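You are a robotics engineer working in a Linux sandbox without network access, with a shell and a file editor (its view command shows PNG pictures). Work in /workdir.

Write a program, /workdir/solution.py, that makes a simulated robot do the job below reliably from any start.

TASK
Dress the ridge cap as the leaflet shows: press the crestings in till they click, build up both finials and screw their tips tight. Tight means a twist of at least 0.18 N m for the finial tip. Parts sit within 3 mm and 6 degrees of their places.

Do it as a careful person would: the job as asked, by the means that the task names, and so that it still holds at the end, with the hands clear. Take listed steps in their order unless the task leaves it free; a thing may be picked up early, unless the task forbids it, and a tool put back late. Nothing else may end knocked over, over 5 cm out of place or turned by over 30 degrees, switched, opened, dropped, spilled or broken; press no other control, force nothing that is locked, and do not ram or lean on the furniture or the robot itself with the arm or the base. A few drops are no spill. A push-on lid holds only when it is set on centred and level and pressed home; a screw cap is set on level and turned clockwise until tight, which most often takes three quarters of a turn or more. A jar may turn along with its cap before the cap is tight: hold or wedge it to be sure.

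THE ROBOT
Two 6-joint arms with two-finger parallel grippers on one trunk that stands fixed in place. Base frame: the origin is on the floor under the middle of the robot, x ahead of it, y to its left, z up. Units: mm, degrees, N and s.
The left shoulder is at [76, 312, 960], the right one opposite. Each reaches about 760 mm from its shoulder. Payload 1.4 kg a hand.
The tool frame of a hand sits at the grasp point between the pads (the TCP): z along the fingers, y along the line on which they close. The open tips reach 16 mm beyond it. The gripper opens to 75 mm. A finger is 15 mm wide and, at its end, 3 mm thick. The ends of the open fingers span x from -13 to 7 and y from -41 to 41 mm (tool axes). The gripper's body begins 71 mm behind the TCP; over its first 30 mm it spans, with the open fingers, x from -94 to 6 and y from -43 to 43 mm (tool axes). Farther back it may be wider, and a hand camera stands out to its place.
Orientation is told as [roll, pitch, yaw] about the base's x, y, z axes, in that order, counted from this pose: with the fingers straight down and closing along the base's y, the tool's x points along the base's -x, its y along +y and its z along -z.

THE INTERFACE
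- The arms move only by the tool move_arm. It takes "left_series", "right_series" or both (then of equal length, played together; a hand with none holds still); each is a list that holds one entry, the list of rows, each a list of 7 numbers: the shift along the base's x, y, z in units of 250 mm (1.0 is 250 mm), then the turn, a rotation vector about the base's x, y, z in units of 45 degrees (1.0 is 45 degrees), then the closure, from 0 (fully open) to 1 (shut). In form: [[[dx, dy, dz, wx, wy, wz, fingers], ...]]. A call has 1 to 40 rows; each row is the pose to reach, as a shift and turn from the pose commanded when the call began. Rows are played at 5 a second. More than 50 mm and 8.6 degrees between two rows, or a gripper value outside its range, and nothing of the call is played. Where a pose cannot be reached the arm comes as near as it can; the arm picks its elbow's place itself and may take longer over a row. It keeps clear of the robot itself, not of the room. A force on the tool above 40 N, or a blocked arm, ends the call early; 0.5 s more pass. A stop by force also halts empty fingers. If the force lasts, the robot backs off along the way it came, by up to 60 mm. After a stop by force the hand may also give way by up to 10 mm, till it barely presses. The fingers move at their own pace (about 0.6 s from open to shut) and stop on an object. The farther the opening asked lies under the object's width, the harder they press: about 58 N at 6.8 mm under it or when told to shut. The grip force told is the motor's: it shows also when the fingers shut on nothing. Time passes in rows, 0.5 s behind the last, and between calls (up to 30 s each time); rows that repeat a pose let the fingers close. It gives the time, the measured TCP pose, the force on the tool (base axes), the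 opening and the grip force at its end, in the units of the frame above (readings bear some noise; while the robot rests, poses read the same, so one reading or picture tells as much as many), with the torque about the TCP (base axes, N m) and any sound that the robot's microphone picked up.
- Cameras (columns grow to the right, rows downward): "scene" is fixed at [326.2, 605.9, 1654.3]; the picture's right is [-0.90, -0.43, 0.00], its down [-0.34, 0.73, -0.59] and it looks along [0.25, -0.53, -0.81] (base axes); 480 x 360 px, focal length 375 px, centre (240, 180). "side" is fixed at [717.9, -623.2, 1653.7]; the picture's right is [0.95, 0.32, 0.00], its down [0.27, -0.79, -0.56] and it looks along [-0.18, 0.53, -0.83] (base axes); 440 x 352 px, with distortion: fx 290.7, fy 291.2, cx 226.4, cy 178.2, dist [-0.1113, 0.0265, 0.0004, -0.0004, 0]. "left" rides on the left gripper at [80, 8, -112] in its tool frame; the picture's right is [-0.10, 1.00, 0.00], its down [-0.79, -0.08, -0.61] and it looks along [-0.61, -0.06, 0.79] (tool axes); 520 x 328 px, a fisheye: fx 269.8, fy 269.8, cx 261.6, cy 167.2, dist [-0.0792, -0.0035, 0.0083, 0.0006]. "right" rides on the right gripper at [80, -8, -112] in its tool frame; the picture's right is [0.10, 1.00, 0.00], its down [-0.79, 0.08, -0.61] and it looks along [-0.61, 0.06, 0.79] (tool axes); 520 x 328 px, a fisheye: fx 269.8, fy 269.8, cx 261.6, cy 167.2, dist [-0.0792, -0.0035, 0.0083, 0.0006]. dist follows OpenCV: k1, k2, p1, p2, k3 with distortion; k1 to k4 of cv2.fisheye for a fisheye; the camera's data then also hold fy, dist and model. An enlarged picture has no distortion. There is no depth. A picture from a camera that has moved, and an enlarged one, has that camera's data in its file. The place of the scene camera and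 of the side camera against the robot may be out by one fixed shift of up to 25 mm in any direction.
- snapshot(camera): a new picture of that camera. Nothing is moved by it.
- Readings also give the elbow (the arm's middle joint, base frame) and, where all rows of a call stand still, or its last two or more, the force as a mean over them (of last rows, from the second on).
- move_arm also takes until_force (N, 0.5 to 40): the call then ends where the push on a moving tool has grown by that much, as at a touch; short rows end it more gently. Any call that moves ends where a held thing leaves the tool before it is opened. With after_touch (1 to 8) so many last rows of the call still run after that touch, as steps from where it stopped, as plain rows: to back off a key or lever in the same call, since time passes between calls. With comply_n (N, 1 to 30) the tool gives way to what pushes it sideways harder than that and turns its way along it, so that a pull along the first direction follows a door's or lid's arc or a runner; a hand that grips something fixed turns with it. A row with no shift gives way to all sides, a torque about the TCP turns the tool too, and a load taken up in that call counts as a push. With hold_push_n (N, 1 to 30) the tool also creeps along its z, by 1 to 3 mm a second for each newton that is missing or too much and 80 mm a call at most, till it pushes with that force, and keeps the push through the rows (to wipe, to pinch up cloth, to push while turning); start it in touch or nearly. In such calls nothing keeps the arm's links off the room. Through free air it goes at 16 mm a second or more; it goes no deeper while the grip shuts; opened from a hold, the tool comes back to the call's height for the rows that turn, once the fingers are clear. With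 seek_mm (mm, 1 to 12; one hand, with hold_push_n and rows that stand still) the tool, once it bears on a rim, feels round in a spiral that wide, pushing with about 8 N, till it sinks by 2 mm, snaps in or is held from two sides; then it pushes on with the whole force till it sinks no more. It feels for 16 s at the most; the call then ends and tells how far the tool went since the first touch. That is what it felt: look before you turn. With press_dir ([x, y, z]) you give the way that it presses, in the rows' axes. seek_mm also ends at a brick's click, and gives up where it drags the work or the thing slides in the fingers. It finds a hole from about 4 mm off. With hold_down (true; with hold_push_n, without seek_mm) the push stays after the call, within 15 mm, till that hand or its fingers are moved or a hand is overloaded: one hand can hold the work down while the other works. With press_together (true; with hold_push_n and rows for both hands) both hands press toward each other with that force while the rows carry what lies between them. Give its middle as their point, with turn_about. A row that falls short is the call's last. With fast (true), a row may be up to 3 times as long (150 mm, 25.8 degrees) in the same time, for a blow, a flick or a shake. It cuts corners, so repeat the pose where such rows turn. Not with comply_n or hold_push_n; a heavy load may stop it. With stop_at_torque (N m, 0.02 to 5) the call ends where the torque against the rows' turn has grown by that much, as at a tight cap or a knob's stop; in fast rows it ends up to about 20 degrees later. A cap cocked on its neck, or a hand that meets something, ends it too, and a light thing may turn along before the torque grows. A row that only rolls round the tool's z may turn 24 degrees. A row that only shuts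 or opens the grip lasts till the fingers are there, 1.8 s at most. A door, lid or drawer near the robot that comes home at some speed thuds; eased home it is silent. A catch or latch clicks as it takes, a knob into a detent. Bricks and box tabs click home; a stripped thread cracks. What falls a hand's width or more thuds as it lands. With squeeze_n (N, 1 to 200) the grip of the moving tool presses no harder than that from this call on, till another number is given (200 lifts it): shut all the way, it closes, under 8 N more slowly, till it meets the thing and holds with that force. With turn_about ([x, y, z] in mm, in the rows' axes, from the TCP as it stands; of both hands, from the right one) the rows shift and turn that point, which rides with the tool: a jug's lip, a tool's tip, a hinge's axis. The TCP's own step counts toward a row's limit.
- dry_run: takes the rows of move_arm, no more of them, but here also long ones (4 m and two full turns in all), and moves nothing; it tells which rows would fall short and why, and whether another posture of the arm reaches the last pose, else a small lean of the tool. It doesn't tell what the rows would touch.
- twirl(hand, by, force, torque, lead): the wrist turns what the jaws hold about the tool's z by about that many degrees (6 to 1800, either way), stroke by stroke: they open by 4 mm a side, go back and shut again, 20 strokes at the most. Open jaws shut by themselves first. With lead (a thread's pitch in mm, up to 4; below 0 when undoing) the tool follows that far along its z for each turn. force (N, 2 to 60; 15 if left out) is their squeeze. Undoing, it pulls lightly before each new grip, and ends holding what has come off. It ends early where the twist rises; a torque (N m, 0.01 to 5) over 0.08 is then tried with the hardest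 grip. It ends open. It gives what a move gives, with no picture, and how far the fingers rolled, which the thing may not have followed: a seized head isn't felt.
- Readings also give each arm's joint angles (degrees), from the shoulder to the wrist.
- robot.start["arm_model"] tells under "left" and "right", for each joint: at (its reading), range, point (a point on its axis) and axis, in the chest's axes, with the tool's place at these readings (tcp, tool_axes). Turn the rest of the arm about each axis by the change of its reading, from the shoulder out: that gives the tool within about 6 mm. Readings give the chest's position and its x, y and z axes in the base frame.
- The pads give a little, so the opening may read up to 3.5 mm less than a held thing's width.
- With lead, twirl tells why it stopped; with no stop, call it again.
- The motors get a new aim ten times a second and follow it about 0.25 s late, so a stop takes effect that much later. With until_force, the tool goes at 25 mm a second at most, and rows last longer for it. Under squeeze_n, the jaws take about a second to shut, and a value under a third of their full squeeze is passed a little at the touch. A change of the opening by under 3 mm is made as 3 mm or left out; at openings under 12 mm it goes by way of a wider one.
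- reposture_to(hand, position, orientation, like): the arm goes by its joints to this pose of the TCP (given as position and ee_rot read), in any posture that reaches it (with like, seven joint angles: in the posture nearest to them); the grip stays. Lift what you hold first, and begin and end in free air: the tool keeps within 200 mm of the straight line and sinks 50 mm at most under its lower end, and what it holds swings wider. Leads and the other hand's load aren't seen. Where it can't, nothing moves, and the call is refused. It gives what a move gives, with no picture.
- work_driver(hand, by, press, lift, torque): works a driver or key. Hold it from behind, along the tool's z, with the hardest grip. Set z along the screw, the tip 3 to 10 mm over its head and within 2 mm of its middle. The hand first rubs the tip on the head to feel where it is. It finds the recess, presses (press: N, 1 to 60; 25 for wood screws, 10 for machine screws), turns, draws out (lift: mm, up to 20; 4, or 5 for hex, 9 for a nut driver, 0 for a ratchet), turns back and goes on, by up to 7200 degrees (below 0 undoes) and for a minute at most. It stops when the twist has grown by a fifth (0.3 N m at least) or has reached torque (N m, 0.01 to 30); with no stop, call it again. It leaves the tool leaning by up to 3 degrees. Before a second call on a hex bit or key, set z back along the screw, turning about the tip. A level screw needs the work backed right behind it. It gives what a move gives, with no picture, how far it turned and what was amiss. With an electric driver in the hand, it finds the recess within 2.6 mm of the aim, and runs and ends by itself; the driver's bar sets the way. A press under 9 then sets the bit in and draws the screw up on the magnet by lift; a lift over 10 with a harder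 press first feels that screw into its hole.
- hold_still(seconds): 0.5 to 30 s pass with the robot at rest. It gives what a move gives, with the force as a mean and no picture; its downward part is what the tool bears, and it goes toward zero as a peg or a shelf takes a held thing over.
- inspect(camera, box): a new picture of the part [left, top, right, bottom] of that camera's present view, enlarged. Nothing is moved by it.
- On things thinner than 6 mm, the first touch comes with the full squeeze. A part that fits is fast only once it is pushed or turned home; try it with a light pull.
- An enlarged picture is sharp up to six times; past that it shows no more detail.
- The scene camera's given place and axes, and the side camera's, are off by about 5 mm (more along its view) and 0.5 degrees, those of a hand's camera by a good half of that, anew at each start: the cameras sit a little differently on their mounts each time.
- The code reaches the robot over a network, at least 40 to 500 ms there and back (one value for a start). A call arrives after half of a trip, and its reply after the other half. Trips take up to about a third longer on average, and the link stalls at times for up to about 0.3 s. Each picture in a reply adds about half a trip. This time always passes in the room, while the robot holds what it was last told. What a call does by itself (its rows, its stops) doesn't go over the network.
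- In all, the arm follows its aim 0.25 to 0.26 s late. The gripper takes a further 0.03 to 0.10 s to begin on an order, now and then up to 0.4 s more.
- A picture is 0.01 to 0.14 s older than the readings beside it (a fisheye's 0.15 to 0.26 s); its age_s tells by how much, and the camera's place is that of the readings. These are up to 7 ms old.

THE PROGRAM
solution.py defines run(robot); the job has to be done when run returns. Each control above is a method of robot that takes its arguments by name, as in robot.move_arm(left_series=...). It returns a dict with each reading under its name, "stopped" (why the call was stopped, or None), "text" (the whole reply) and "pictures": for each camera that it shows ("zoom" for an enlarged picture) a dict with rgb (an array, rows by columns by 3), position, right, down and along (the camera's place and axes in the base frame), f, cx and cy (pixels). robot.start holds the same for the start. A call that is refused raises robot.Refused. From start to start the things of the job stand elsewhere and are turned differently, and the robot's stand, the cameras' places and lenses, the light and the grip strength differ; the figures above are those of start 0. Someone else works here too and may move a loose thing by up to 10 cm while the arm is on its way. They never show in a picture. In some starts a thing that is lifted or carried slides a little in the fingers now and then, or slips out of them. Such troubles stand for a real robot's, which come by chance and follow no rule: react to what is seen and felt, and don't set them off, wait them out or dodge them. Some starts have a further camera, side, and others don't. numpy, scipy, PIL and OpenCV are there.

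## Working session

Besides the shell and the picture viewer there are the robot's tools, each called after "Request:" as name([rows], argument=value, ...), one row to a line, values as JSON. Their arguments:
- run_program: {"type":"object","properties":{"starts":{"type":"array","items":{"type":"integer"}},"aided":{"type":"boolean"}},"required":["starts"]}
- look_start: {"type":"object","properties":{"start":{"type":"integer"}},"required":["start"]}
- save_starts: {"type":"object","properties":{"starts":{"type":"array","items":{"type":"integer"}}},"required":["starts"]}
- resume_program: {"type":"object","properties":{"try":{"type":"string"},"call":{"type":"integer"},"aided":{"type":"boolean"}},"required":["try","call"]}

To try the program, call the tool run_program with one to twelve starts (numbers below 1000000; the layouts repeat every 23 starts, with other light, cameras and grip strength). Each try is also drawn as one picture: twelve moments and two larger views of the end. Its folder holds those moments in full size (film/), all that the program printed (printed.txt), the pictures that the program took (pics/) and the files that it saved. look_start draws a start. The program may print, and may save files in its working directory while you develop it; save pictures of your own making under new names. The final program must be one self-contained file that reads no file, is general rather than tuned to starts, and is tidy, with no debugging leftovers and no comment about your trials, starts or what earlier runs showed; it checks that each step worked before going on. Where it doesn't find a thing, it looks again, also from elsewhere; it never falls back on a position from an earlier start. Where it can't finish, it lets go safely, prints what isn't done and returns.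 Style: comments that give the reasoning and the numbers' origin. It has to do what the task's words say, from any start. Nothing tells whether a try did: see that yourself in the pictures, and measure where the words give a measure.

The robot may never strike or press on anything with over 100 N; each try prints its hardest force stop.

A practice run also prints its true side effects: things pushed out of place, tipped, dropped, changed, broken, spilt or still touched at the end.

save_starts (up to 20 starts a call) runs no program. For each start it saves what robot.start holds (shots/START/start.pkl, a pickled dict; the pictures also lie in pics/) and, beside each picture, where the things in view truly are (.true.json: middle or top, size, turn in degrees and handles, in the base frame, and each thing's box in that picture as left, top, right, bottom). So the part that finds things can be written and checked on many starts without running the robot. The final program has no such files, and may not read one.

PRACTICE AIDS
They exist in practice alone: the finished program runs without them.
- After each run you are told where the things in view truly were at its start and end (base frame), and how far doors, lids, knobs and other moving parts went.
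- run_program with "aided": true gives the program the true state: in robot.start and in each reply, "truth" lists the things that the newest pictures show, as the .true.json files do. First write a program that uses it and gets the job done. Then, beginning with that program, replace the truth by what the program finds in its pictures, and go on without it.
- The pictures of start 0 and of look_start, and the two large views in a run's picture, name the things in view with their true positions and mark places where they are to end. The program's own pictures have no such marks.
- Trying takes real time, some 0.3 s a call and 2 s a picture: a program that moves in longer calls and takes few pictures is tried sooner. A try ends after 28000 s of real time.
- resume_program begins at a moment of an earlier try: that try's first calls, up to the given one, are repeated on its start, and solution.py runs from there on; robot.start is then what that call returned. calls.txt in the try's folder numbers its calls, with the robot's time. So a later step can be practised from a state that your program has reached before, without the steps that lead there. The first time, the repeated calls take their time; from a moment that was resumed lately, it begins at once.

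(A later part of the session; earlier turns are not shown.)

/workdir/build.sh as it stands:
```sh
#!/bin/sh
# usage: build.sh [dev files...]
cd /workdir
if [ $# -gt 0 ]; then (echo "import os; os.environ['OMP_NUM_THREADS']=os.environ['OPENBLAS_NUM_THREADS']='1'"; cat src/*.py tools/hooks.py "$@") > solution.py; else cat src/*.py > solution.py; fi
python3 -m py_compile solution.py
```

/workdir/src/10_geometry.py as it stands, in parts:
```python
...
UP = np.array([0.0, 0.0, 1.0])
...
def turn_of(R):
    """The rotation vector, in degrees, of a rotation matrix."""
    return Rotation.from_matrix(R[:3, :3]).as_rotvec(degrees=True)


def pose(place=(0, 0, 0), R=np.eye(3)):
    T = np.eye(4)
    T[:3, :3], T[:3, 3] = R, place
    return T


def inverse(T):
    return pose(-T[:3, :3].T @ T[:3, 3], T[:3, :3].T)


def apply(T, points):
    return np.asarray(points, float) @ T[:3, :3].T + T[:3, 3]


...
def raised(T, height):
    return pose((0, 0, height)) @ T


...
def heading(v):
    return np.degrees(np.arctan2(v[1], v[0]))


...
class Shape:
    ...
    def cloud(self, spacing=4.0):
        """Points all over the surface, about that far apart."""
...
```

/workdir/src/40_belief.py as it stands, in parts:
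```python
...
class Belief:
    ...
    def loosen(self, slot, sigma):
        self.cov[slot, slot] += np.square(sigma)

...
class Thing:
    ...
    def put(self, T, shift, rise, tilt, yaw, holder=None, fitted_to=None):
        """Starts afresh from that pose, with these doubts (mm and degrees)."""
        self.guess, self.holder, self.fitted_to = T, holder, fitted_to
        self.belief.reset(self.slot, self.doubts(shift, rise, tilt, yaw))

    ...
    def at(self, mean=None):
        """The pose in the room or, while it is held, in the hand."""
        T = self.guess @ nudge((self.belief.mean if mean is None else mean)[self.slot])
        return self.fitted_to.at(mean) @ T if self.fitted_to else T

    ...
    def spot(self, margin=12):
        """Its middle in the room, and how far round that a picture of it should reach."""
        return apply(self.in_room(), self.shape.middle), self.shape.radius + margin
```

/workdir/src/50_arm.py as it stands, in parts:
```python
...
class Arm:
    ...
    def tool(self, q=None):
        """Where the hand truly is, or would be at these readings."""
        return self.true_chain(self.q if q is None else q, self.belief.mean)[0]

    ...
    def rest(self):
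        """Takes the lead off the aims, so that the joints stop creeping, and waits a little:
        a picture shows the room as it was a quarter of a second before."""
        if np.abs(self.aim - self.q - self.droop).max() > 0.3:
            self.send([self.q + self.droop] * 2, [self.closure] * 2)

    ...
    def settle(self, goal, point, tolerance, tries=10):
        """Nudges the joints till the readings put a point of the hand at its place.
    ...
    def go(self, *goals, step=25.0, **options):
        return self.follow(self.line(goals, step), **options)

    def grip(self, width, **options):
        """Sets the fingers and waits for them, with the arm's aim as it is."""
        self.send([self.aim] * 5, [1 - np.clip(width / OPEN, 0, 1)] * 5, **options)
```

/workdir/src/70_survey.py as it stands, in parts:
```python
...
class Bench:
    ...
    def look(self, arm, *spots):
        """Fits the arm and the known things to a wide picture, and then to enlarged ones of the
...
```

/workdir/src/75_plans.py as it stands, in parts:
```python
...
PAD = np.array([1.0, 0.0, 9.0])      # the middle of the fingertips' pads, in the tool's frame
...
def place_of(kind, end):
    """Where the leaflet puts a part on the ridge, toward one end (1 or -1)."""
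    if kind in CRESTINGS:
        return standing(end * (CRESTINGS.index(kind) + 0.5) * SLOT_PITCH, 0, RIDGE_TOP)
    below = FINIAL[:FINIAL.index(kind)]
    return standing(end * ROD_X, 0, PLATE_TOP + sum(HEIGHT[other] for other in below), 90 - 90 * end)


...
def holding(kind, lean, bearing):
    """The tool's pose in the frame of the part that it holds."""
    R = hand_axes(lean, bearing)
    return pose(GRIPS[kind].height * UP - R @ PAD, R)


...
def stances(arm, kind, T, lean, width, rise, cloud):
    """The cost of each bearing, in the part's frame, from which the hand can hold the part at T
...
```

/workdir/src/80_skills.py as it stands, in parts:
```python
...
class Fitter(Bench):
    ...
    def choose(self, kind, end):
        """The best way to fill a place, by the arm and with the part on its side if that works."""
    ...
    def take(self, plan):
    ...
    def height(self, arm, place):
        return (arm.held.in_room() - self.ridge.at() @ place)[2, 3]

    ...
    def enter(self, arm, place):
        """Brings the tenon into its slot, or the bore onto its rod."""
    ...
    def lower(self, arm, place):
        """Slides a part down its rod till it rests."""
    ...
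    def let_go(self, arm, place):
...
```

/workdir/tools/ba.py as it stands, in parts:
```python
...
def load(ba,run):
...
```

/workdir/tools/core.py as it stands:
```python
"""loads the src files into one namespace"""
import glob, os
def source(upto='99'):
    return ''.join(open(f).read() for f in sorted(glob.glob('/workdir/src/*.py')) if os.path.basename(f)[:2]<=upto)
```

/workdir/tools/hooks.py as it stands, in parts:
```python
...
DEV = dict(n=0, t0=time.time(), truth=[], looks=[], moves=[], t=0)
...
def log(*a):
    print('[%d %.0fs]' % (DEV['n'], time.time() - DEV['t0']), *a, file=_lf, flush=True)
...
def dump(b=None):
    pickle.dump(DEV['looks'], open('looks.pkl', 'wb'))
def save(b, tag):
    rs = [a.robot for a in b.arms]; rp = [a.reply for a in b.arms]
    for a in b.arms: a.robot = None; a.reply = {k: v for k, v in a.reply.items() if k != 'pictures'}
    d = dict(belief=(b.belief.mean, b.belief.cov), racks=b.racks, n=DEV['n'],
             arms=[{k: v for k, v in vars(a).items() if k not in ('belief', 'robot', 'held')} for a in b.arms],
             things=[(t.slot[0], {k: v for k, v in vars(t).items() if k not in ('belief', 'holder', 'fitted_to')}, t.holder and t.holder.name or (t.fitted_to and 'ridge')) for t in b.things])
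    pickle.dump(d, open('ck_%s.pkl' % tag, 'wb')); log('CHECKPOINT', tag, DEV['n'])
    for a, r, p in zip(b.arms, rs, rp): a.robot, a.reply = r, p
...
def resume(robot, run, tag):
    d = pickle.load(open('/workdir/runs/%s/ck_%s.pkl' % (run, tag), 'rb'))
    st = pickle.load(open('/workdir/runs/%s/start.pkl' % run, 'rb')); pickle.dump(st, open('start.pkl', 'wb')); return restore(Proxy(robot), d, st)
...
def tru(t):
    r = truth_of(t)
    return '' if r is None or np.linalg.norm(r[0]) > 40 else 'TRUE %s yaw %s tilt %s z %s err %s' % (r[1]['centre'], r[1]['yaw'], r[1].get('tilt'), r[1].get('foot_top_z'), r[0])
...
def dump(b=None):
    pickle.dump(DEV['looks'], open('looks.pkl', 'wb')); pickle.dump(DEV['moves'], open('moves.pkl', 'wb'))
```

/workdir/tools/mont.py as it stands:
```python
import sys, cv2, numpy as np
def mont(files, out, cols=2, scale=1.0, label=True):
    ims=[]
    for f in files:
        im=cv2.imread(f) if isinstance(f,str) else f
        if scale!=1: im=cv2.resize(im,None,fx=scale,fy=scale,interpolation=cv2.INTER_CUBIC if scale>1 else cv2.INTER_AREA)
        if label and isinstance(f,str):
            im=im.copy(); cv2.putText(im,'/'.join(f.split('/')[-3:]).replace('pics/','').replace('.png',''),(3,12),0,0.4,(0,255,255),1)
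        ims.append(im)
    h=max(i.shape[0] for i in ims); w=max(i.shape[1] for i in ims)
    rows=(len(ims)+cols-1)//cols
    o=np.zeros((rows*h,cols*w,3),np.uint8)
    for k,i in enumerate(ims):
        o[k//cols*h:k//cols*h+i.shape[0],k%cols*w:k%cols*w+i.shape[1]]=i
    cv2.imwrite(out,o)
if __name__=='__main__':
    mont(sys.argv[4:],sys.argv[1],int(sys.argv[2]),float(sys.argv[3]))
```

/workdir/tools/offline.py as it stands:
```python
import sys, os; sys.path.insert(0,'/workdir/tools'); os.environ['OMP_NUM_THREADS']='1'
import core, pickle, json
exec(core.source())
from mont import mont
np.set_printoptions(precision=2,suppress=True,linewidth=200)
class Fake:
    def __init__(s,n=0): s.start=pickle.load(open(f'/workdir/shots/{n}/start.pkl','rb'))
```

View /workdir/v/m.png

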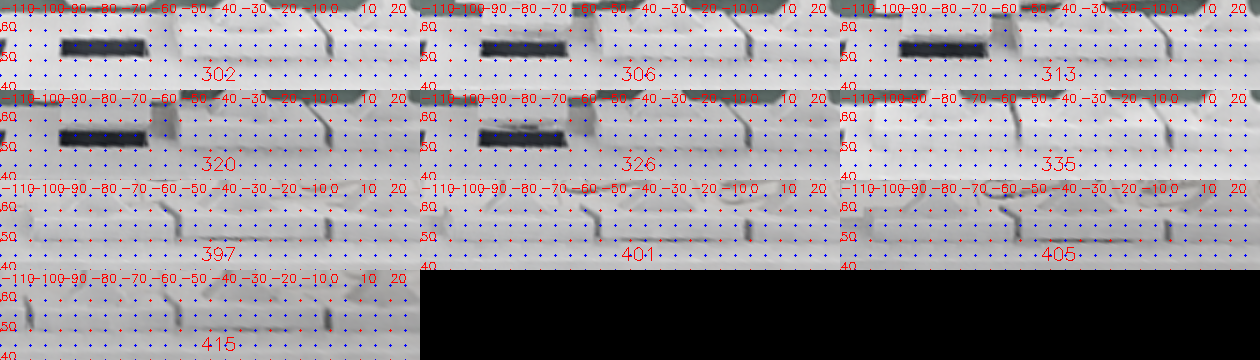

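```bash
cd /workdir && cat > tools/x8.py <<'E'
def run(robot):
    print([(d['centre'], d['foot_top_z']) for d in robot.start['truth'] if 'lily' in d['name']])
E
./build.sh tools/x8.py
```

```text
(no output)
```

Request:
resume_program(try="026_start0", call=242, aided=true)

```text
start 0: the program ran to its end; ended at 266 s after 0 calls; force stops 0; side effects: none; picture: runs/028_start0/film.png
truly, at the start (base frame, mm): end hood middle [773.0, 346.0, 767.0], turned 68.0 degrees; weather washer middle [454.0, 254.0, 744.0], turned 76.0 degrees; finial pedestal middle [571.0, 234.0, 758.0], turned 84.0 degrees; finial globe middle [560.0, 321.0, 762.0], turned 56.0 degrees; finial collar middle [453.0, 318.0, 746.0], turned 77.0 degrees; end hood middle [676.0, -370.0, 767.0], turned -94.0 degrees; weather washer middle [650.0, -468.0, 744.0], turned -98.0 degrees; finial pedestal middle [459.0, -441.0, 758.0], turned -117.0 degrees; finial globe middle [574.0, -339.0, 762.0], turned -76.0 degrees; finial collar middle [494.0, -323.0, 746.0], turned -77.0 degrees; lily cresting middle [527.0, 68.0, 793.0], turned -97.0 degrees; clover cresting middle [518.0, -4.0, 783.0], turned -97.0 degrees; ring cresting middle [536.0, 139.0, 774.0], turned -97.0 degrees; finial tip middle [538.0, 441.0, 779.0], turned -117.0 degrees; lily cresting middle [514.0, -238.0, 793.0], turned -99.0 degrees; clover cresting middle [537.0, -96.0, 783.0], turned -99.0 degrees
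truly, at the end (base frame, mm): end hood middle [773.0, 346.0, 767.0], turned 68.0 degrees; weather washer middle [454.0, 254.0, 744.0], turned 76.0 degrees; finial pedestal middle [571.0, 234.0, 758.0], turned 84.0 degrees; finial globe middle [560.0, 321.0, 762.0], turned 56.0 degrees; finial collar middle [453.0, 318.0, 746.0], turned 77.0 degrees; end hood middle [676.0, -370.0, 767.0], turned -94.0 degrees; weather washer middle [650.0, -468.0, 744.0], turned -98.0 degrees; finial pedestal middle [459.0, -441.0, 758.0], turned -117.0 degrees; finial globe middle [574.0, -339.0, 762.0], turned -76.0 degrees; finial collar middle [494.0, -323.0, 746.0], turned -77.0 degrees; lily cresting middle [670.0, -25.0, 825.0], turned -90.0 degrees; clover cresting middle [512.0, -10.0, 783.0], turned -98.0 degrees; ring cresting middle [532.0, 133.0, 774.0], turned -98.0 degrees; finial tip middle [538.0, 441.0, 779.0], turned -117.0 degrees; lily cresting middle [670.0, -76.0, 827.0], turned -90.0 degrees; clover cresting middle [537.0, -96.0, 783.0], turned -99.0 degrees
[([670.0, -25.0, 825.0], [778.0, 873.0]), ([670.0, -76.0, 827.0], [779.0, 874.0])]
```

```bash
cd /workdir && cat > tools/x8.py <<'E'
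def run(robot):
  try:
    b = resume(robot, '027_start0', 'collar-1')
    log([(d['name'][-8:], d['centre']) for d in robot.start['truth']])
    plan, place = b.choose('tip', 1), place_of('tip', 1); arm, part = plan.arm, plan.part
    b.take(plan); b.enter(arm, place); b.lower(arm, place); save(b, 'tipon')
    h = b.height(arm, place); b.let_go(arm, place); b.belief.loosen(part.slot, [0, 0, 5, 0, 0, 0]); b.look(arm, part.spot()); b.look(arm, (apply(part.at(), (0, 0, 0)), 25)); log(b.belief.mean[part.slot], tru(part)); save(b, 'tipfree')
    goal = b.ridge.at() @ place; cloud = b.cloud(part)
    for lean in (45, 50, 55, 60, 65, 70):
        c = stances(arm, 'tip', goal, lean, 38, 0, cloud); log(lean, {k: round(float(v), 1) for k, v in c.items()})
  except Trouble as e: log('TROUBLE', e)
  finally: dump()
E
./build.sh tools/x8.py
```

```text
(no output)
```

Request:
resume_program(try="027_start0", call=880, aided=true)

```text
start 0: the program ran to its end; ended at 1228 s after 53 calls; force stops 0; side effects: none; picture: runs/029_start0/film.png
truly, at the start (base frame, mm): end hood middle [773.0, 346.0, 767.0], turned 68.0 degrees; weather washer middle [454.0, 254.0, 744.0], turned 76.0 degrees; finial pedestal middle [571.0, 234.0, 758.0], turned 84.0 degrees; finial globe middle [560.0, 321.0, 762.0], turned 56.0 degrees; finial collar middle [453.0, 318.0, 746.0], turned 77.0 degrees; end hood middle [676.0, -370.0, 767.0], turned -94.0 degrees; weather washer middle [650.0, -468.0, 744.0], turned -98.0 degrees; finial pedestal middle [459.0, -441.0, 758.0], turned -117.0 degrees; finial globe middle [574.0, -339.0, 762.0], turned -76.0 degrees; finial collar middle [494.0, -323.0, 746.0], turned -77.0 degrees; lily cresting middle [527.0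, 68.0, 793.0], turned -97.0 degrees; clover cresting middle [518.0, -4.0, 783.0], turned -97.0 degrees; ring cresting middle [536.0, 139.0, 774.0], turned -97.0 degrees; finial tip middle [538.0, 441.0, 779.0], turned -117.0 degrees; lily cresting middle [514.0, -238.0, 793.0], turned -99.0 degrees; clover cresting middle [537.0, -96.0, 783.0], turned -99.0 degrees
truly, at the end (base frame, mm): end hood middle [669.0, 143.0, 775.0], turned 91.0 degrees; finial pedestal middle [670.0, 128.0, 828.0], turned 82.0 degrees; finial globe middle [669.0, 128.0, 868.0], turned 36.0 degrees; finial collar middle [669.0, 127.0, 896.0], turned 66.0 degrees; end hood middle [671.0, -243.0, 775.0], turned -89.0 degrees; weather washer middle [669.0, -229.0, 806.0], turned -98.0 degrees; finial pedestal middle [669.0, -228.0, 828.0], turned -87.0 degrees; finial globe middle [669.0, -228.0, 868.0], turned -64.0 degrees; finial collar middle [669.0, -229.0, 896.0], turned -75.0 degrees; lily cresting middle [670.0, -25.0, 825.0], turned -90.0 degrees; clover cresting middle [670.0, 25.0, 816.0], turned -90.0 degrees; ring cresting middle [670.0, 75.0, 806.0], turned -90.0 degrees; finial tip middle [669.0, 128.0, 949.0], turned -146.0 degrees; lily cresting middle [669.0, -75.0, 827.0], turned -89.0 degrees; clover cresting middle [670.0, -125.0, 816.0], turned -91.0 degrees; ring cresting middle [670.0, -175.0, 806.0], turned -90.0 degrees
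```

```bash
cd /workdir && W=700 ./L 029
```

```text
== runs/029_start0
[880 623s] [('end hood', [670.0, 143.0, 775.0]), ('r washer', [669.0, 128.0, 806.0]), ('pedestal', [670.0, 128.0, 828.0]), ('al globe', [670.0, 129.0, 868.0]), ('l collar', [670.0, 127.0, 896.0]), ('end hood', [671.0, -243.0, 775.0]), ('r washer', [669.0, -229.0, 806.0]), ('pedestal', [669.0, -228.0, 828.0]), ('al globe', [669.0, -228.0, 868.0]), ('l collar', [669.0, -229.0, 896.0]), ('cresting', [669.0, -25.0, 825.0]), ('cresting', [670.0, 25.0, 816.0]), ('cresting', [670.0, 75.0, 806.0]), ('nial tip', [538.0, 441.0, 779.0]), ('cresting', [669.0, -76.0, 827.0]), ('cresting', [669.0, -125.0, 816.0])]
[880 627s] PLAN tip 1 left 0.79 lean 47.5 [527.53 446.03 740.73] bearings 20 -10
[907 654s] TAKEN w 27.0 in-hand off [-0.2 0.44 -0.44] [ 1.47 -0.13 -0.13] T yaw -117.0 tilt 0 z [787.0, 866.0] err [-8.21 6.29 0.46]
[922 677s] LINED tip off [ 0.19 -0.07 22.28] [ 0.47 -0.19 -0.03] F [-2.3, 1.2, -1.8] w 27.0 J3 57 T yaw -146.0 tilt 0 z [926.0, 1005.0] err [-5.37 5.64 -1.8 ]
[923 682s] ENTER tip off [-0.42 -2.66 8.77] [-0.32 0.18 0.14] F [5.4, -0.8, 0.1] w 27.0 J3 60 T yaw -146.0 tilt 1 z [910.0, 990.0] err [-5.33 5.3 -0.31]
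[925 692s] LOWER tip off [-1.45 -2.59 6.35] [-0.72 0.17 -0.05] F [3.5, -1.8, 3.0] w 27.0 J3 62 T yaw -146.0 tilt 0 z [909.0, 988.0] err [-5.66 4.26 -1.73]
[933 706s] [ 0.14 -0.04 3.11 0.01 0.08 -0. ] T yaw -146.0 tilt 0 z [909.0, 988.0] err [-7.87 5.64 -4.94]
[933 706s] 45 {220: 2.4, 230: 0.8, 240: 0.4, 250: 0.3, 260: 0.3, 270: 0.5, 280: 0.9, 290: 3.2}
[933 707s] 50 {210: 3.4, 220: 0.6, 230: 0.3, 240: 0.2, 250: 0.2, 260: 0.1, 270: 0.2, 280: 0.3, 290: 0.7}
[933 707s] 55 {210: 0.9, 220: 0.3, 230: 0.2, 240: 0.2, 250: 0.1, 260: 0.2, 270: 0.2, 280: 0.2, 290: 0.3, 300: 1.1}
[933 707s] 60 {200: 2.9, 210: 0.4, 220: 0.3, 230: 0.2, 240: 0.1, 250: 0.1, 260: 0.1, 270: 0.1, 280: 0.2, 290: 0.2, 300: 0.5}
[933 707s] 65 {200: 1.1, 210: 0.3, 220: 0.2, 230: 0.2, 240: 0.1, 250: 0.1, 260: 0.1, 270: 0.1, 280: 0.2, 290: 0.2, 300: 0.3, 310: 1.4}
[933 707s] 70 {200: 0.6, 210: 0.3, 220: 0.2, 230: 0.1, 240: 0.1, 250: 0.0, 260: 0.0, 270: 0.1, 280: 0.1, 290: 0.2, 300: 0.3, 310: 0.7}
```

```bash
cd /workdir && cat > tools/x8.py <<'E'
def run(robot):
  try:
    b = resume(robot, '029_start0', 'tipfree'); arm = b.arms[0]; place = place_of('tip', 1)
    part = [t for t in b.things if t.kind == 'tip' and t.fitted_to][0]
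    part.put(raised(place, 7), 0.4, 1, 0.3, 0.5, fitted_to=b.ridge)
    def at(bearing, dz=0): return raised(part.at(), dz) @ holding('tip', 57.5, bearing)
    T = at(260); arm.go(pose(-50 * T[:3, 2]) @ T, T, step=10, width=50)
    for k in range(14):
        arm.go(*[at(a) for a in np.linspace(260 if k == 0 else 215, 295, 9)[1:]], step=100)
        b.belief.loosen(part.slot, [0, 0, 1.5, 0, 0, 0])
        b.look(arm, (apply(part.at(), (0, 0, 5)), 30)); arm.settle(at(295), PAD, (1.5, 1.5, 1.5, 1.5, 1.5, 2), tries=3)
        log('stroke', k, 'h', (inverse(b.ridge.at() @ place) @ part.at())[2, 3], tru(part))
        arm.grip(0)
        for a0, a1 in ((295, 275), (275, 255), (255, 235), (235, 215)):
            arm.go(*[at(a) for a in np.linspace(a0, a1, 5)[1:]], step=100, free=False, push=-1 * UP, stop_at_torque=0.35)
            E = inverse(at(a1)) @ arm.tool()
            log('   ', a1, arm.reply['stopped'] or '', arm.tool()[:3, 3] - at(a1)[:3, 3], turn_of(arm.tool() @ inverse(at(a1))), 'F', arm.reply['left_contact_force'], 'M', arm.reply['left_ft_torque'], 'w', arm.width)
            if arm.reply['stopped']: break
        stopped = arm.reply['stopped']
        arm.rest(); arm.grip(50); b.look(arm)
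        if stopped: log(tru(part)); break
    save(b, 'turned')
  except Trouble as e: log('TROUBLE', e)
  finally: dump()
E
./build.sh tools/x8.py
```

```text
(no output)
```

Request:
resume_program(try="029_start0", call=933, aided=true)

```text
start 0: the program ran to its end; ended at 1526 s after 193 calls; force stops 0; side effects: none; picture: runs/030_start0/film.png
truly, at the start (base frame, mm): end hood middle [773.0, 346.0, 767.0], turned 68.0 degrees; weather washer middle [454.0, 254.0, 744.0], turned 76.0 degrees; finial pedestal middle [571.0, 234.0, 758.0], turned 84.0 degrees; finial globe middle [560.0, 321.0, 762.0], turned 56.0 degrees; finial collar middle [453.0, 318.0, 746.0], turned 77.0 degrees; end hood middle [676.0, -370.0, 767.0], turned -94.0 degrees; weather washer middle [650.0, -468.0, 744.0], turned -98.0 degrees; finial pedestal middle [459.0, -441.0, 758.0], turned -117.0 degrees; finial globe middle [574.0, -339.0, 762.0], turned -76.0 degrees; finial collar middle [494.0, -323.0, 746.0], turned -77.0 degrees; lily cresting middle [527.0, 68.0, 793.0], turned -97.0 degrees; clover cresting middle [518.0, -4.0, 783.0], turned -97.0 degrees; ring cresting middle [536.0, 139.0, 774.0], turned -97.0 degrees; finial tip middle [538.0, 441.0, 779.0], turned -117.0 degrees; lily cresting middle [514.0, -238.0, 793.0], turned -99.0 degrees; clover cresting middle [537.0, -96.0, 783.0], turned -99.0 degrees
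truly, at the end (base frame, mm): end hood middle [671.0, 144.0, 775.0], turned 91.0 degrees; weather washer middle [670.0, 129.0, 806.0], turned 80.0 degrees; finial pedestal middle [671.0, 129.0, 828.0], turned 82.0 degrees; finial globe middle [670.0, 129.0, 868.0], turned 36.0 degrees; finial collar middle [671.0, 128.0, 896.0], turned 65.0 degrees; end hood middle [671.0, -242.0, 775.0], turned -89.0 degrees; finial pedestal middle [670.0, -227.0, 828.0], turned -87.0 degrees; finial globe middle [670.0, -227.0, 868.0], turned -64.0 degrees; finial collar middle [670.0, -228.0, 896.0], turned -75.0 degrees; lily cresting middle [670.0, -25.0, 825.0], turned -90.0 degrees; clover cresting middle [670.0, 25.0, 816.0], turned -90.0 degrees; ring cresting middle [671.0, 75.0, 806.0], turned -90.0 degrees; finial tip middle [671.0, 128.0, 945.0], turned 179.0 degrees; lily cresting middle [670.0, -75.0, 827.0], turned -89.0 degrees; clover cresting middle [670.0, -125.0, 816.0], turned -91.0 degrees; ring cresting middle [670.0, -175.0, 806.0], turned -91.0 degrees
```

```bash
cd /workdir && W=240 ./L 030
```

```text
== runs/030_start0
[941 83s] stroke 0 h 7.42900339377843 T yaw -146.0 tilt 0 z [909.0, 988.0] err [-7.94 5.31 -0.69]
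[943 103s] 275 [-0.55 0.79 -3.56] [0.05 0.69 1. ] F [1.5, -0.4, 1.0] M [-0.21, -0.34, 0.07] w 26.6
[944 112s] 255 [-0.45 1.1 -3.79] [0.26 0.64 0.5 ] F [2.0, -1.0, 1.0] M [-0.02, -0.12, 0.07] w 26.6
[945 121s] 235 [-0.79 1.49 -5.52] [0.63 0.85 0.52] F [-3.1, 0.5, -0.3] M [-0.05, -0.05, 0.03] w 26.6
[946 130s] 215 [-0.26 1.38 -5.81] [0.89 0.5 1.34] F [-2.3, 0.1, 1.4] M [0.07, 0.23, 0.05] w 26.6
[955 150s] stroke 1 h 6.967464394565354 T yaw 136.0 tilt 0 z [909.0, 988.0] err [-9.77 5.34 -1.08]
[957 169s] 275 [0.05 0.52 1.88] [ 0.21 -0.33 0.74] F [1.3, -1.0, 2.3] M [-0.07, -0.22, 0.1] w 25.2
[958 179s] 255 [0.43 0.23 1.7 ] [ 0.08 -0.05 0.56] F [0.6, -1.2, 2.1] M [-0.11, -0.28, 0.1] w 25.2
[959 191s] 235 [-0.53 0.02 -0.37] [0.07 0.12 0.71] F [-2.5, -1.2, 0.8] M [0.02, 0.18, 0.04] w 25.2
[960 200s] 215 [ 0.08 -0.67 -0.39] [0.14 0.21 0.35] F [-3.7, -0.9, 0.5] M [-0.04, 0.06, 0.09] w 25.2
[968 217s] stroke 2 h 6.694002812719987 T yaw 57.0 tilt 0 z [909.0, 988.0] err [-9.75 5.39 -0.34]
[970 234s] 275 [-0.99 0.16 0.24] [-0.34 0.24 1.18] F [1.0, -0.8, 1.7] M [-0.23, -0.16, 0.08] w 26.3
[971 243s] 255 [-0.9 0.47 0.26] [-0.14 0.49 0.75] F [0.1, 0.0, 2.5] M [-0.18, -0.11, 0.08] w 26.3
[972 251s] 235 [-1.37 0.65 -1.68] [0.08 0.7 0.47] F [-4.3, 0.3, -0.2] M [-0.06, -0.05, 0.07] w 26.3
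[973 260s] 215 [-0.77 0.8 -1.5 ] [0.22 0.59 0.41] F [-3.7, 0.0, 0.4] M [0.07, 0.03, 0.07] w 26.3
[981 277s] stroke 3 h 6.497637944697317 T yaw -23.0 tilt 0 z [908.0, 987.0] err [-9.59 5.41 -0.53]
[983 294s] 275 [0.51 0.15 1.15] [-0.28 -0.28 0.9 ] F [1.1, -0.8, 2.1] M [-0.21, -0.12, 0.1] w 27.0
[984 302s] 255 [0.36 0.06 1.25] [-0.29 -0.13 0.28] F [3.9, -2.4, 1.4] M [-0.07, 0.06, 0.02] w 27.0
[985 313s] 235 [-0.32 -0.41 -1.01] [-0.19 0.13 0.61] F [-1.1, -0.5, -0.2] M [-0.04, 0.17, 0.1] w 27.0
[986 321s] 215 [-0.27 -0.92 -0.93] [0.15 0.35 0.51] F [-3.6, -1.0, 0.1] M [-0.03, 0.13, 0.06] w 27.0
[994 338s] stroke 4 h 6.320359916212055 T yaw -103.0 tilt 0 z [908.0, 987.0] err [-9.49 5.42 -0.71]
[996 356s] 275 [-0.65 0.31 0.21] [-0.28 -0.13 0.98] F [1.2, -1.2, 1.7] M [-0.18, -0.12, 0.09] w 27.0
[997 365s] 255 [ 0.22 0.22 -0.12] [-0.2 0.24 0.36] F [0.7, -0.7, 1.1] M [-0.14, -0.15, 0.09] w 27.0
[998 374s] 235 [-0.5 -0.27 -2.24] [-0. 0.47 0.59] F [-3.3, -0.4, 0.1] M [0.03, 0.14, 0.02] w 27.0
[999 381s] 215 [ 0.03 -0.71 -2.21] [0.13 0.42 0.82] F [-2.7, -0.6, 0.7] M [0.11, 0.36, 0.06] w 27.0
[1006 396s] stroke 5 h 6.1214046456573215 T yaw 177.0 tilt 0 z [908.0, 987.0] err [-9.64 5.38 0.08]
[1008 416s] 275 [-1.41 0.58 -0.26] [0.33 0.09 1.03] F [0.3, -0.7, 1.2] M [-0.11, -0.23, 0.05] w 25.6
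[1009 425s] 255 [-1.18 0.42 -0.33] [0.25 0.42 0.49] F [1.0, -0.9, 1.3] M [-0.1, -0.26, 0.06] w 25.6
[1010 435s] 235 [-0.73 0.24 -2.37] [0.38 0.64 0.66] F [-3.0, -0.2, 1.4] M [0.1, 0.29, 0.07] w 25.6
[1011 444s] 215 [-0.42 0.39 -2.31] [0.57 0.54 0.6 ] F [-3.5, -0.8, 1.6] M [0.24, 0.2, 0.08] w 25.6
[1018 461s] stroke 6 h 5.797363602934524 T yaw 100.0 tilt 0 z [908.0, 987.0] err [-9.59 5.35 -0.25]
[1020 479s] 275 [-0.05 0.97 0.64] [ 0.15 -0.27 0.62] F [2.3, -1.7, 2.4] M [-0.1, 0.08, 0.03] w 25.9
[1021 488s] 255 [-0.28 0.72 0.52] [ 0.1 -0.06 0.43] F [3.0, -1.4, 2.5] M [-0.05, 0.01, 0.06] w 25.9
[1022 499s] 235 [-0.58 0.11 -1.89] [0.22 0.17 0.15] F [-4.2, 1.1, 0.3] M [-0.14, -0.15, 0.07] w 25.9
[1023 508s] 215 [-0.48 -0.02 -1.66] [0.29 0.12 0.48] F [-3.0, -1.0, 1.0] M [0.07, 0.17, 0.08] w 25.9
[1033 526s] stroke 7 h 5.538632191605643 T yaw 19.0 tilt 0 z [907.0, 986.0] err [-9.75 5.38 -0.53]
[1035 540s] 275 [-0.12 0.54 0.85] [-0.17 -0.04 0.43] F [2.3, -0.4, 1.9] M [-0.09, 0.07, 0.08] w 27.0
[1036 549s] 255 [-0.23 0.19 0.62] [-0.21 -0.04 0.56] F [2.7, -1.6, 2.0] M [-0.03, 0.09, 0.07] w 27.0
[1037 558s] 235 [-0.62 -0.23 -1.28] [-0.17 0.25 0.1 ] F [-4.9, 0.4, 1.2] M [-0.05, -0.08, 0.06] w 27.0
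[1038 566s] 215 [-0.25 -0.63 -1.23] [-0. 0.29 0.42] F [-5.1, -0.5, 0.0] M [0.03, 0.04, 0.02] w 27.0
[1047 581s] stroke 8 h 5.229656665283869 T yaw -61.0 tilt 0 z [907.0, 986.0] err [-9.77 5.45 -0.87]
[1049 594s] 275 [-0.52 0.38 0.7 ] [ 0.07 -0.2 1. ] F [0.8, -1.9, 1.8] M [-0.11, -0.18, 0.07] w 27.0
[1050 602s] 255 [-0.79 0.02 0.22] [ 0.03 -0.03 0.51] F [1.8, -1.0, 1.5] M [-0.04, -0.01, 0.09] w 27.0
[1051 613s] 235 [-1.1 -0.48 -1.67] [ 0.19 0.45 -0.05] F [-5.3, 0.1, 1.1] M [0.03, -0.09, 0.07] w 27.0
[1052 622s] 215 [ 0.17 -1.08 -1.1 ] [0.34 0.3 0.56] F [-4.2, -0.5, -0.1] M [0.01, 0.07, 0.08] w 27.0
[1063 639s] stroke 9 h 4.861043207248144 T yaw -140.0 tilt 0 z [907.0, 986.0] err [-9.74 5.38 -0.21]
[1065 656s] 275 [-2.94 0.74 -1.45] [0.39 0.53 0.62] F [0.0, -1.9, 1.5] M [-0.1, -0.28, 0.09] w 25.9
[1066 664s] 255 [-2.57 1.36 -1.85] [0.41 0.52 0.37] F [0.9, -0.8, 2.6] M [-0.05, -0.16, 0.08] w 25.9
[1067 672s] 235 [-2.95 1.96 -3.53] [0.65 0.85 0.23] F [-5.8, 0.4, 0.6] M [-0.03, -0.25, 0.03] w 25.9
[1068 680s] 215 [-2.1 2.32 -3.25] [0.79 0.73 0.2 ] F [-6.6, 0.5, 0.2] M [0.06, -0.21, 0.04] w 25.9
[1079 698s] stroke 10 h 4.636397933908825 T yaw 141.0 tilt 0 z [907.0, 986.0] err [-9.63 5.45 -0.44]
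[1081 715s] 275 [0.07 0.46 2.83] [-0.33 -0.62 0.72] F [2.8, -0.4, 1.9] M [-0.1, 0.02, 0.11] w 25.6
[1082 722s] 255 [ 0.34 -0.06 2.84] [-0.32 -0.12 0.5 ] F [1.3, -1.8, 2.3] M [-0.04, -0.04, 0.06] w 25.2
[1083 732s] 235 [-0.31 -1.04 0.62] [-0.29 0.1 0.13] F [-4.2, 0.9, 1.4] M [-0.01, 0.07, 0.07] w 25.2
[1084 740s] 215 [ 0.52 -1.33 0.74] [-0.13 0.17 0.44] F [-3.6, 0.1, 0.5] M [0.0, 0.13, 0.06] w 25.2
[1092 756s] stroke 11 h 4.355375683972852 T yaw 60.0 tilt 0 z [906.0, 985.0] err [-9.46 5.47 -0.72]
[1094 771s] 275 [-0.57 1.05 0.1 ] [-0.08 0.08 0.95] F [2.5, -1.3, 1.9] M [-0.11, -0.23, 0.05] w 26.3
[1095 780s] 255 [-0.67 0.4 -0.17] [-0.05 0.28 0.36] F [0.8, 0.1, 1.0] M [-0.1, -0.21, 0.11] w 26.3
[1096 788s] 235 [-1.4 0.13 -2.08] [0.12 0.47 0.28] F [-4.2, 0.5, 0.3] M [-0.11, -0.06, 0.1] w 26.3
[1097 796s] 215 [-0.47 -0.56 -2.04] [0.27 0.44 0.51] F [-4.3, 0.0, 0.2] M [0.0, 0.0, 0.08] w 26.3
[1105 811s] stroke 12 h 4.108527358432525 T yaw -22.0 tilt 0 z [906.0, 985.0] err [-9.54 5.45 0.02]
[1107 826s] 275 [-1.02 0.56 1.11] [-0.12 0.21 0.38] F [2.3, -1.7, 1.6] M [-0.05, 0.02, 0.08] w 27.0
[1108 833s] 255 [-1.1 0.53 0.57] [-0.03 0.07 0.59] F [3.0, -0.4, 1.5] M [0.03, 0.07, 0.08] w 27.0
[1109 844s] 235 [-1.52 0.47 -1.46] [0.09 0.37 0.33] F [-4.0, 1.3, 0.8] M [0.05, 0.05, 0.08] w 27.0
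[1110 851s] 215 [-0.8 0.17 -1.44] [0.24 0.36 0.37] F [-4.6, -0.2, 0.6] M [0.0, -0.05, 0.08] w 27.0
[1118 865s] stroke 13 h 3.8531945809439776 T yaw -102.0 tilt 0 z [906.0, 985.0] err [-9.65 5.41 -0.25]
[1120 879s] 275 [0.19 1.06 0.62] [ 0.1 -0.23 0.44] F [2.8, -1.1, 2.1] M [-0.07, 0.11, 0.11] w 26.6
[1121 886s] 255 [-0.02 0.64 0.4 ] [ 0.02 -0.01 0.47] F [2.9, -1.6, 2.4] M [-0.05, -0.05, 0.03] w 26.6
[1122 893s] 235 [-0.41 0.51 -1.59] [ 0.05 -0.02 0.8 ] F [-2.1, -1.0, 0.1] M [0.1, 0.36, 0.08] w 26.6
[1123 901s] 215 [-0.19 -0.01 -1.74] [0.14 0.21 0.25] F [-4.7, 0.6, -0.6] M [-0.04, -0.01, 0.07] w 26.6
```

```bash
cd /workdir && sed -n 1110,1127p runs/030_start0/calls.txt | tr '\n' ';'; grep CHECKP runs/030_start0/log.txt; cat > tools/x8.py <<'E'
def run(robot):
  try:
    b = resume(robot, '030_start0', 'turned'); arm = b.arms[0]; place = place_of('tip', 1)
    part = [t for t in b.things if t.kind == 'tip' and t.fitted_to][0]
    def at(bearing, dz=0): return raised(part.at(), dz) @ holding('tip', 62, bearing)
    def arc(a0, a1, step=8): return [at(a) for a in np.linspace(a0, a1, 2 + int(abs(a1 - a0) / step))[1:]]
    arm.go(at(205), step=20); stopped = None
    for k in range(14):
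        arm.go(*arc(205, 305), step=100, width=50)
        b.belief.loosen(part.slot, [0, 0, 1.5, 0, 0, 0])
        b.look(arm, (apply(part.at(), (0, 0, 5)), 30)); h = (inverse(b.ridge.at() @ place) @ part.at())[2, 3]
        log('stroke', k, 'h %.2f' % h, tru(part), arm.tool()[:3, 3] - at(305)[:3, 3])
        arm.grip(25.5 if k < 8 else 0)
        arm.go(*arc(305, 205), step=100, free=False, **({} if k < 8 else dict(stop_at_torque=0.25)))
        log('   ', arm.reply['stopped'] or '', 'bearing', heading((inverse(part.at()) @ arm.tool())[:3, 2]), 'F', arm.reply['left_contact_force'], 'M', arm.reply['left_ft_torque'], 'w', arm.width, arm.squeeze, arm.reply['t'])
        if arm.reply['stopped']: break
        arm.grip(50)
    save(b, 'turned')
    a = heading((inverse(part.at()) @ arm.tool())[:3, 2]) % 360
    if a < 240:
        arm.grip(50); arm.go(*arc(a, 280), step=100); a = 280; b.look(arm); arm.settle(at(a), PAD, (1.5, 1.5, 1.5, 1.5, 1.5, 2), tries=3); arm.grip(0)
    for d in range(2, 40, 2):
        arm.go(at(a - d), step=100, free=False); r = arm.reply; look = robot.snapshot(camera='left'); DEV['truth'] = look['truth']
        log(d, 'lag %.1f' % (heading((inverse(part.at()) @ arm.tool())[:3, 2]) % 360 - (a - d)), 'M', r['left_ft_torque'], 'F', r['left_contact_force'], r['stopped'] or '', arm.aim - arm.q, tru(part)[:60])
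        if 'crack' in arm.sounds: break
  except Trouble as e: log('TROUBLE', e)
  finally: dump()
E
./build.sh tools/x8.py
```

```text
1110 1502.2 s move_arm;1111 1503.4 s move_arm;1112 1505.3 s move_arm;1113 1506.4 s move_arm;1114 1506.6 s snapshot;1115 1511.2 s move_arm;1116 1512.3 s move_arm;1117 1512.5 s snapshot;1118 1513.1 s inspect;1119 1515.2 s move_arm;1120 1517.0 s move_arm;1121 1518.8 s move_arm;1122 1520.5 s move_arm;1123 1522.3 s move_arm;1124 1523.4 s move_arm;1125 1525.3 s move_arm;1126 1525.5 s snapshot;[1126 909s] CHECKPOINT turned 1126
```

```bash
cd /workdir && cat > /tmp/fr.py <<'E'
exec(open('/workdir/tools/offline.py').read())
M=pickle.load(open('runs/027_start0/moves.pkl','rb'))
# follow -> rest pairs: how far does each joint move in the rest?
D=[]
for a,b in zip(M,M[1:]):
    if a['by']=='follow' and b['by']=='rest' and a['arm']==b['arm'] and a['free']:
        P=np.vstack([a['q0'],a['path']]); way=np.zeros(6); at=P[0]
        for q in P[1:]:
            mv=np.abs(q-at)>.04; way=np.where(mv,np.sign(q-at),way); at=np.where(mv,q,at)
        D.append(dict(way=way,dq=b['q']-a['q'],lag=a['aims'][-1]-a['q'],err=a['path'][-1]-a['q'],tq=a['tq'],arm=a['arm'],held=a['held'],step=np.abs(P[-1]-P[-2]),tot=np.abs(a['q']-a['q0']),lag2=b['aims'][-1]-b['q'],n=len(P)))
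print(len(D))
g=lambda k:np.array([d[k] for d in D])
way,dq,lag,err,tq,step,tot=[g(k) for k in('way','dq','lag','err','tq','step','tot')]; arm=g('arm')
for j in range(6):
  for an in('left','right'):
    s='J%d %s'%(j+1,an[0])
    for w in(1,-1):
        m=(way[:,j]==w)&(arm==an)&(tot[:,j]>.1)
        A=np.c_[np.ones(m.sum()),np.abs(tq[m,j])-np.abs(tq[:,j]).mean()]; c=np.linalg.lstsq(A,lag[m,j],rcond=None)[0]
        s+='  w%+d n%2d lag %.2f%+.3f*tq sd %.2f/%.2f err sd %.2f rest %+.2f±%.2f'%(w,m.sum(),*c,lag[m,j].std(),(lag[m,j]-A@c).std(),err[m,j].std(),dq[m,j].mean(),dq[m,j].std())
    print(s)
print(np.abs(tq).mean(0),np.abs(tq).std(0))
E
python3 /tmp/fr.py
```

```text
102
J1 l  w+1 n30 lag 0.33+0.000*tq sd 0.20/0.20 err sd 0.22 rest -0.08±0.06  w-1 n 8 lag -0.30+0.000*tq sd 0.13/0.13 err sd 0.10 rest +0.08±0.04
J1 r  w+1 n23 lag 0.33+0.000*tq sd 0.17/0.17 err sd 0.22 rest -0.07±0.04  w-1 n 8 lag -0.45+0.000*tq sd 0.14/0.14 err sd 0.12 rest +0.06±0.03
J2 l  w+1 n27 lag 1.34+0.064*tq sd 0.24/0.17 err sd 0.26 rest -0.11±0.06  w-1 n16 lag -1.96-0.124*tq sd 0.56/0.55 err sd 0.59 rest +0.06±0.06
J2 r  w+1 n29 lag 1.54+0.099*tq sd 0.29/0.21 err sd 0.28 rest -0.08±0.05  w-1 n14 lag -1.44+0.106*tq sd 0.99/0.98 err sd 0.91 rest +0.06±0.06
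J3 l  w+1 n30 lag 0.79+0.006*tq sd 0.34/0.34 err sd 0.38 rest +0.04±0.19  w-1 n 6 lag -1.08-0.035*tq sd 0.20/0.20 err sd 0.26 rest -0.06±0.07
J3 r  w+1 n30 lag 0.52-0.030*tq sd 0.43/0.43 err sd 0.49 rest +0.01±0.10  w-1 n 7 lag -1.55-0.308*tq sd 0.31/0.17 err sd 0.35 rest -0.01±0.07
J4 l  w+1 n10 lag 1.21-0.363*tq sd 0.28/0.28 err sd 0.33 rest +0.01±0.14  w-1 n33 lag -1.48+2.880*tq sd 0.53/0.51 err sd 0.59 rest -0.02±0.22
J4 r  w+1 n11 lag 1.19-0.875*tq sd 0.31/0.30 err sd 0.35 rest +0.03±0.08  w-1 n29 lag -1.37-1.944*tq sd 0.57/0.55 err sd 0.65 rest -0.06±0.11
J5 l  w+1 n30 lag 0.79+2.830*tq sd 0.29/0.18 err sd 0.21 rest -0.06±0.08  w-1 n14 lag -0.78+1.745*tq sd 0.15/0.13 err sd 0.19 rest +0.08±0.07
J5 r  w+1 n23 lag 0.74+0.289*tq sd 0.18/0.18 err sd 0.17 rest -0.07±0.08  w-1 n14 lag -0.73-0.817*tq sd 0.15/0.15 err sd 0.19 rest +0.11±0.07
J6 l  w+1 n27 lag 0.70+115.185*tq sd 0.16/0.14 err sd 0.15 rest -0.06±0.03  w-1 n16 lag -0.84-35.413*tq sd 0.19/0.19 err sd 0.20 rest +0.07±0.04
J6 r  w+1 n20 lag 0.76-49.015*tq sd 0.09/0.09 err sd 0.12 rest -0.07±0.05  w-1 n16 lag -0.64+212.859*tq sd 0.11/0.10 err sd 0.14 rest +0.07±0.05
[ 0.   12.92  6.62  1.48  0.07  0.  ] [0.   2.14 1.17 0.08 0.07 0.  ]
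```

Request:
resume_program(try="030_start0", call=1126, aided=true)

```text
start 0: the program ran to its end; ended at 1576 s after 50 calls; force stops 0; side effects: ridge tip0 is still touched; picture: runs/031_start0/film.png
truly, at the start (base frame, mm): end hood middle [773.0, 346.0, 767.0], turned 68.0 degrees; weather washer middle [454.0, 254.0, 744.0], turned 76.0 degrees; finial pedestal middle [571.0, 234.0, 758.0], turned 84.0 degrees; finial globe middle [560.0, 321.0, 762.0], turned 56.0 degrees; finial collar middle [453.0, 318.0, 746.0], turned 77.0 degrees; end hood middle [676.0, -370.0, 767.0], turned -94.0 degrees; weather washer middle [650.0, -468.0, 744.0], turned -98.0 degrees; finial pedestal middle [459.0, -441.0, 758.0], turned -117.0 degrees; finial globe middle [574.0, -339.0, 762.0], turned -76.0 degrees; finial collar middle [494.0, -323.0, 746.0], turned -77.0 degrees; lily cresting middle [527.0, 68.0, 793.0], turned -97.0 degrees; clover cresting middle [518.0, -4.0, 783.0], turned -97.0 degrees; ring cresting middle [536.0, 139.0, 774.0], turned -97.0 degrees; finial tip middle [538.0, 441.0, 779.0], turned -117.0 degrees; lily cresting middle [514.0, -238.0, 793.0], turned -99.0 degrees; clover cresting middle [537.0, -96.0, 783.0], turned -99.0 degrees
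truly, at the end (base frame, mm): end hood middle [670.0, 144.0, 775.0], turned 91.0 degrees; weather washer middle [670.0, 129.0, 806.0], turned 81.0 degrees; finial pedestal middle [670.0, 129.0, 828.0], turned 82.0 degrees; finial globe middle [669.0, 129.0, 868.0], turned 38.0 degrees; finial collar middle [670.0, 128.0, 896.0], turned 67.0 degrees; end hood middle [671.0, -242.0, 775.0], turned -89.0 degrees; weather washer middle [670.0, -228.0, 806.0], turned -97.0 degrees; finial pedestal middle [670.0, -227.0, 828.0], turned -87.0 degrees; finial globe middle [670.0, -227.0, 868.0], turned -64.0 degrees; finial collar middle [670.0, -228.0, 896.0], turned -75.0 degrees; lily cresting middle [670.0, -25.0, 825.0], turned -90.0 degrees; clover cresting middle [670.0, 25.0, 816.0], turned -90.0 degrees; ring cresting middle [670.0, 75.0, 806.0], turned -90.0 degrees; finial tip middle [670.0, 128.0, 945.0], turned 59.0 degrees; lily cresting middle [670.0, -75.0, 827.0], turned -89.0 degrees; clover cresting middle [670.0, -125.0, 816.0], turned -91.0 degrees
```

```bash
cd /workdir && W=240 ./L 031
```

```text
== runs/031_start0
[1131 875s] stroke 0 h 3.51 T yaw 179.0 tilt 0 z [905.0, 984.0] err [-9.6 5.24 -0.56] [2.39 2.52 5.01]
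[1133 904s] EXTRA {'stopped in row 16 (left hand)': 'the held thing left the tool; the commanded pose is now the measured one'}
[1133 904s] stopped in row 16 (left hand): the held thing left the tool; the commanded pose is now the measured one bearing -154.61939502377368 F [2.5, 1.5, 1.2] M [-0.02, 0.04, -0.03] w 26.3 4.7 1539.7
[1139 928s] 2 lag 0.3 M [0.08, 0.23, 0.07] F [3.6, -0.6, 2.0] [-0.31 -1.83 0.62 -0.82 -1.46 -1.17] T yaw 95.0 tilt 0 z [905.0, 984.0] 
[1140 935s] 4 lag 0.2 M [0.14, 0.17, 0.04] F [2.1, -0.7, 0.2] [-0.41 -1.79 0.44 -0.62 -1.44 -1.16] T yaw 93.0 tilt 0 z [905.0, 984.0] 
[1141 943s] 6 lag 0.2 M [0.11, 0.2, 0.04] F [2.1, -1.0, 0.6] [-0.4 -1.8 0.43 -0.52 -1.42 -1.1 ] T yaw 91.0 tilt 0 z [905.0, 984.0] 
[1142 952s] 8 lag 0.8 M [0.04, -0.38, 0.05] F [2.3, -1.8, -0.2] [-0.52 -2.08 1.2 1.56 -1.96 -1.55] T yaw 89.0 tilt 0 z [905.0, 984.0] 
[1143 962s] 10 lag 0.2 M [0.1, 0.09, 0.09] F [2.1, -1.4, 0.6] [-0.39 -1.95 0.96 -1.23 -1.4 -1.2 ] T yaw 87.0 tilt 0 z [905.0, 984.0] 
[1144 971s] 12 lag 0.1 M [0.14, 0.23, 0.09] F [4.1, -1.1, 1.1] [-0.37 -1.91 0.82 -1.05 -1.3 -1.07] T yaw 84.0 tilt 0 z [905.0, 984.0] 
[1145 979s] 14 lag 0.2 M [0.1, 0.24, 0.06] F [2.2, -1.2, 0.9] [-0.4 -1.92 0.8 -0.99 -1.38 -1.18] T yaw 83.0 tilt 0 z [905.0, 984.0] 
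[1146 988s] 16 lag 0.5 M [0.06, -0.26, 0.09] F [1.1, -0.3, -0.2] [-0.46 -2.05 1.18 1.56 -1.64 -1.36] T yaw 81.0 tilt 0 z [905.0, 984.0] 
[1147 996s] 18 lag -0.3 M [0.08, 0.0, 0.06] F [2.5, -1.1, -1.0] [-0.26 -1.97 1.01 -1.3 -0.82 -0.94] T yaw 78.0 tilt 0 z [905.0, 984.0] 
[1148 1005s] 20 lag -0.1 M [0.17, 0.33, 0.08] F [3.5, -2.4, 0.7] [-0.33 -1.96 0.88 -1.08 -1.06 -1.01] T yaw 76.0 tilt 0 z [905.0, 984.0] 
[1149 1012s] 22 lag 0.2 M [-0.01, -0.13, 0.1] F [-2.1, -0.3, -1.2] [-0.41 -1.95 -1.72 1.83 -1.38 -1.14] T yaw 75.0 tilt 0 z [905.0, 984.0] 
[1150 1020s] 24 lag 0.5 M [-0.03, -0.29, 0.08] F [-0.9, 0.2, -2.0] [-0.5 -1.93 -1.61 1.52 -1.69 -1.29] T yaw 73.0 tilt 0 z [905.0, 984.0] 
[1151 1029s] 26 lag 0.5 M [0.0, -0.16, 0.07] F [-1.2, 0.2, -1.9] [-0.53 -0.29 -1.53 0.01 -1.79 -1.3 ] T yaw 71.0 tilt 0 z [905.0, 984.0] 
[1152 1037s] 28 lag 0.1 M [0.07, -0.15, 0.07] F [1.9, -1.1, -3.4] [-0.39 -1.91 -1.62 1.55 -1.27 -1.09] T yaw 69.0 tilt 0 z [905.0, 984.0] 
[1153 1045s] 30 lag 0.5 M [0.0, -0.03, 0.1] F [-0.8, -0.6, -0.2] [-0.51 1.52 -1.9 1.87 -1.73 -1.23] T yaw 67.0 tilt 0 z [905.0, 984.0] 
[1154 1053s] 32 lag 0.2 M [-0.01, -0.17, 0.07] F [-3.2, 0.4, -0.1] [-0.44 1.46 -1.72 1.58 -1.46 -1.07] T yaw 65.0 tilt 0 z [905.0, 984.0] 
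[1155 1061s] 34 lag 0.5 M [0.06, -0.11, 0.09] F [0.0, -2.4, -2.5] [-0.52 -0.05 -1.98 1.84 -1.77 -1.3 ] T yaw 63.0 tilt 0 z [905.0, 984.0] 
[1156 1069s] 36 lag 0.3 M [0.24, 0.32, 0.06] F [-1.8, -0.6, -0.2] [-0.45 1.74 -2.36 2.27 -1.5 -1.13] T yaw 61.0 tilt 0 z [905.0, 984.0] 
[1157 1078s] 38 lag 0.1 M [0.06, -0.15, 0.07] F [-1.8, -0.7, 0.2] [-0.45 1.58 -1.84 1.59 -1.41 -1.01] T yaw 59.0 tilt 0 z [905.0, 984.0] 
```

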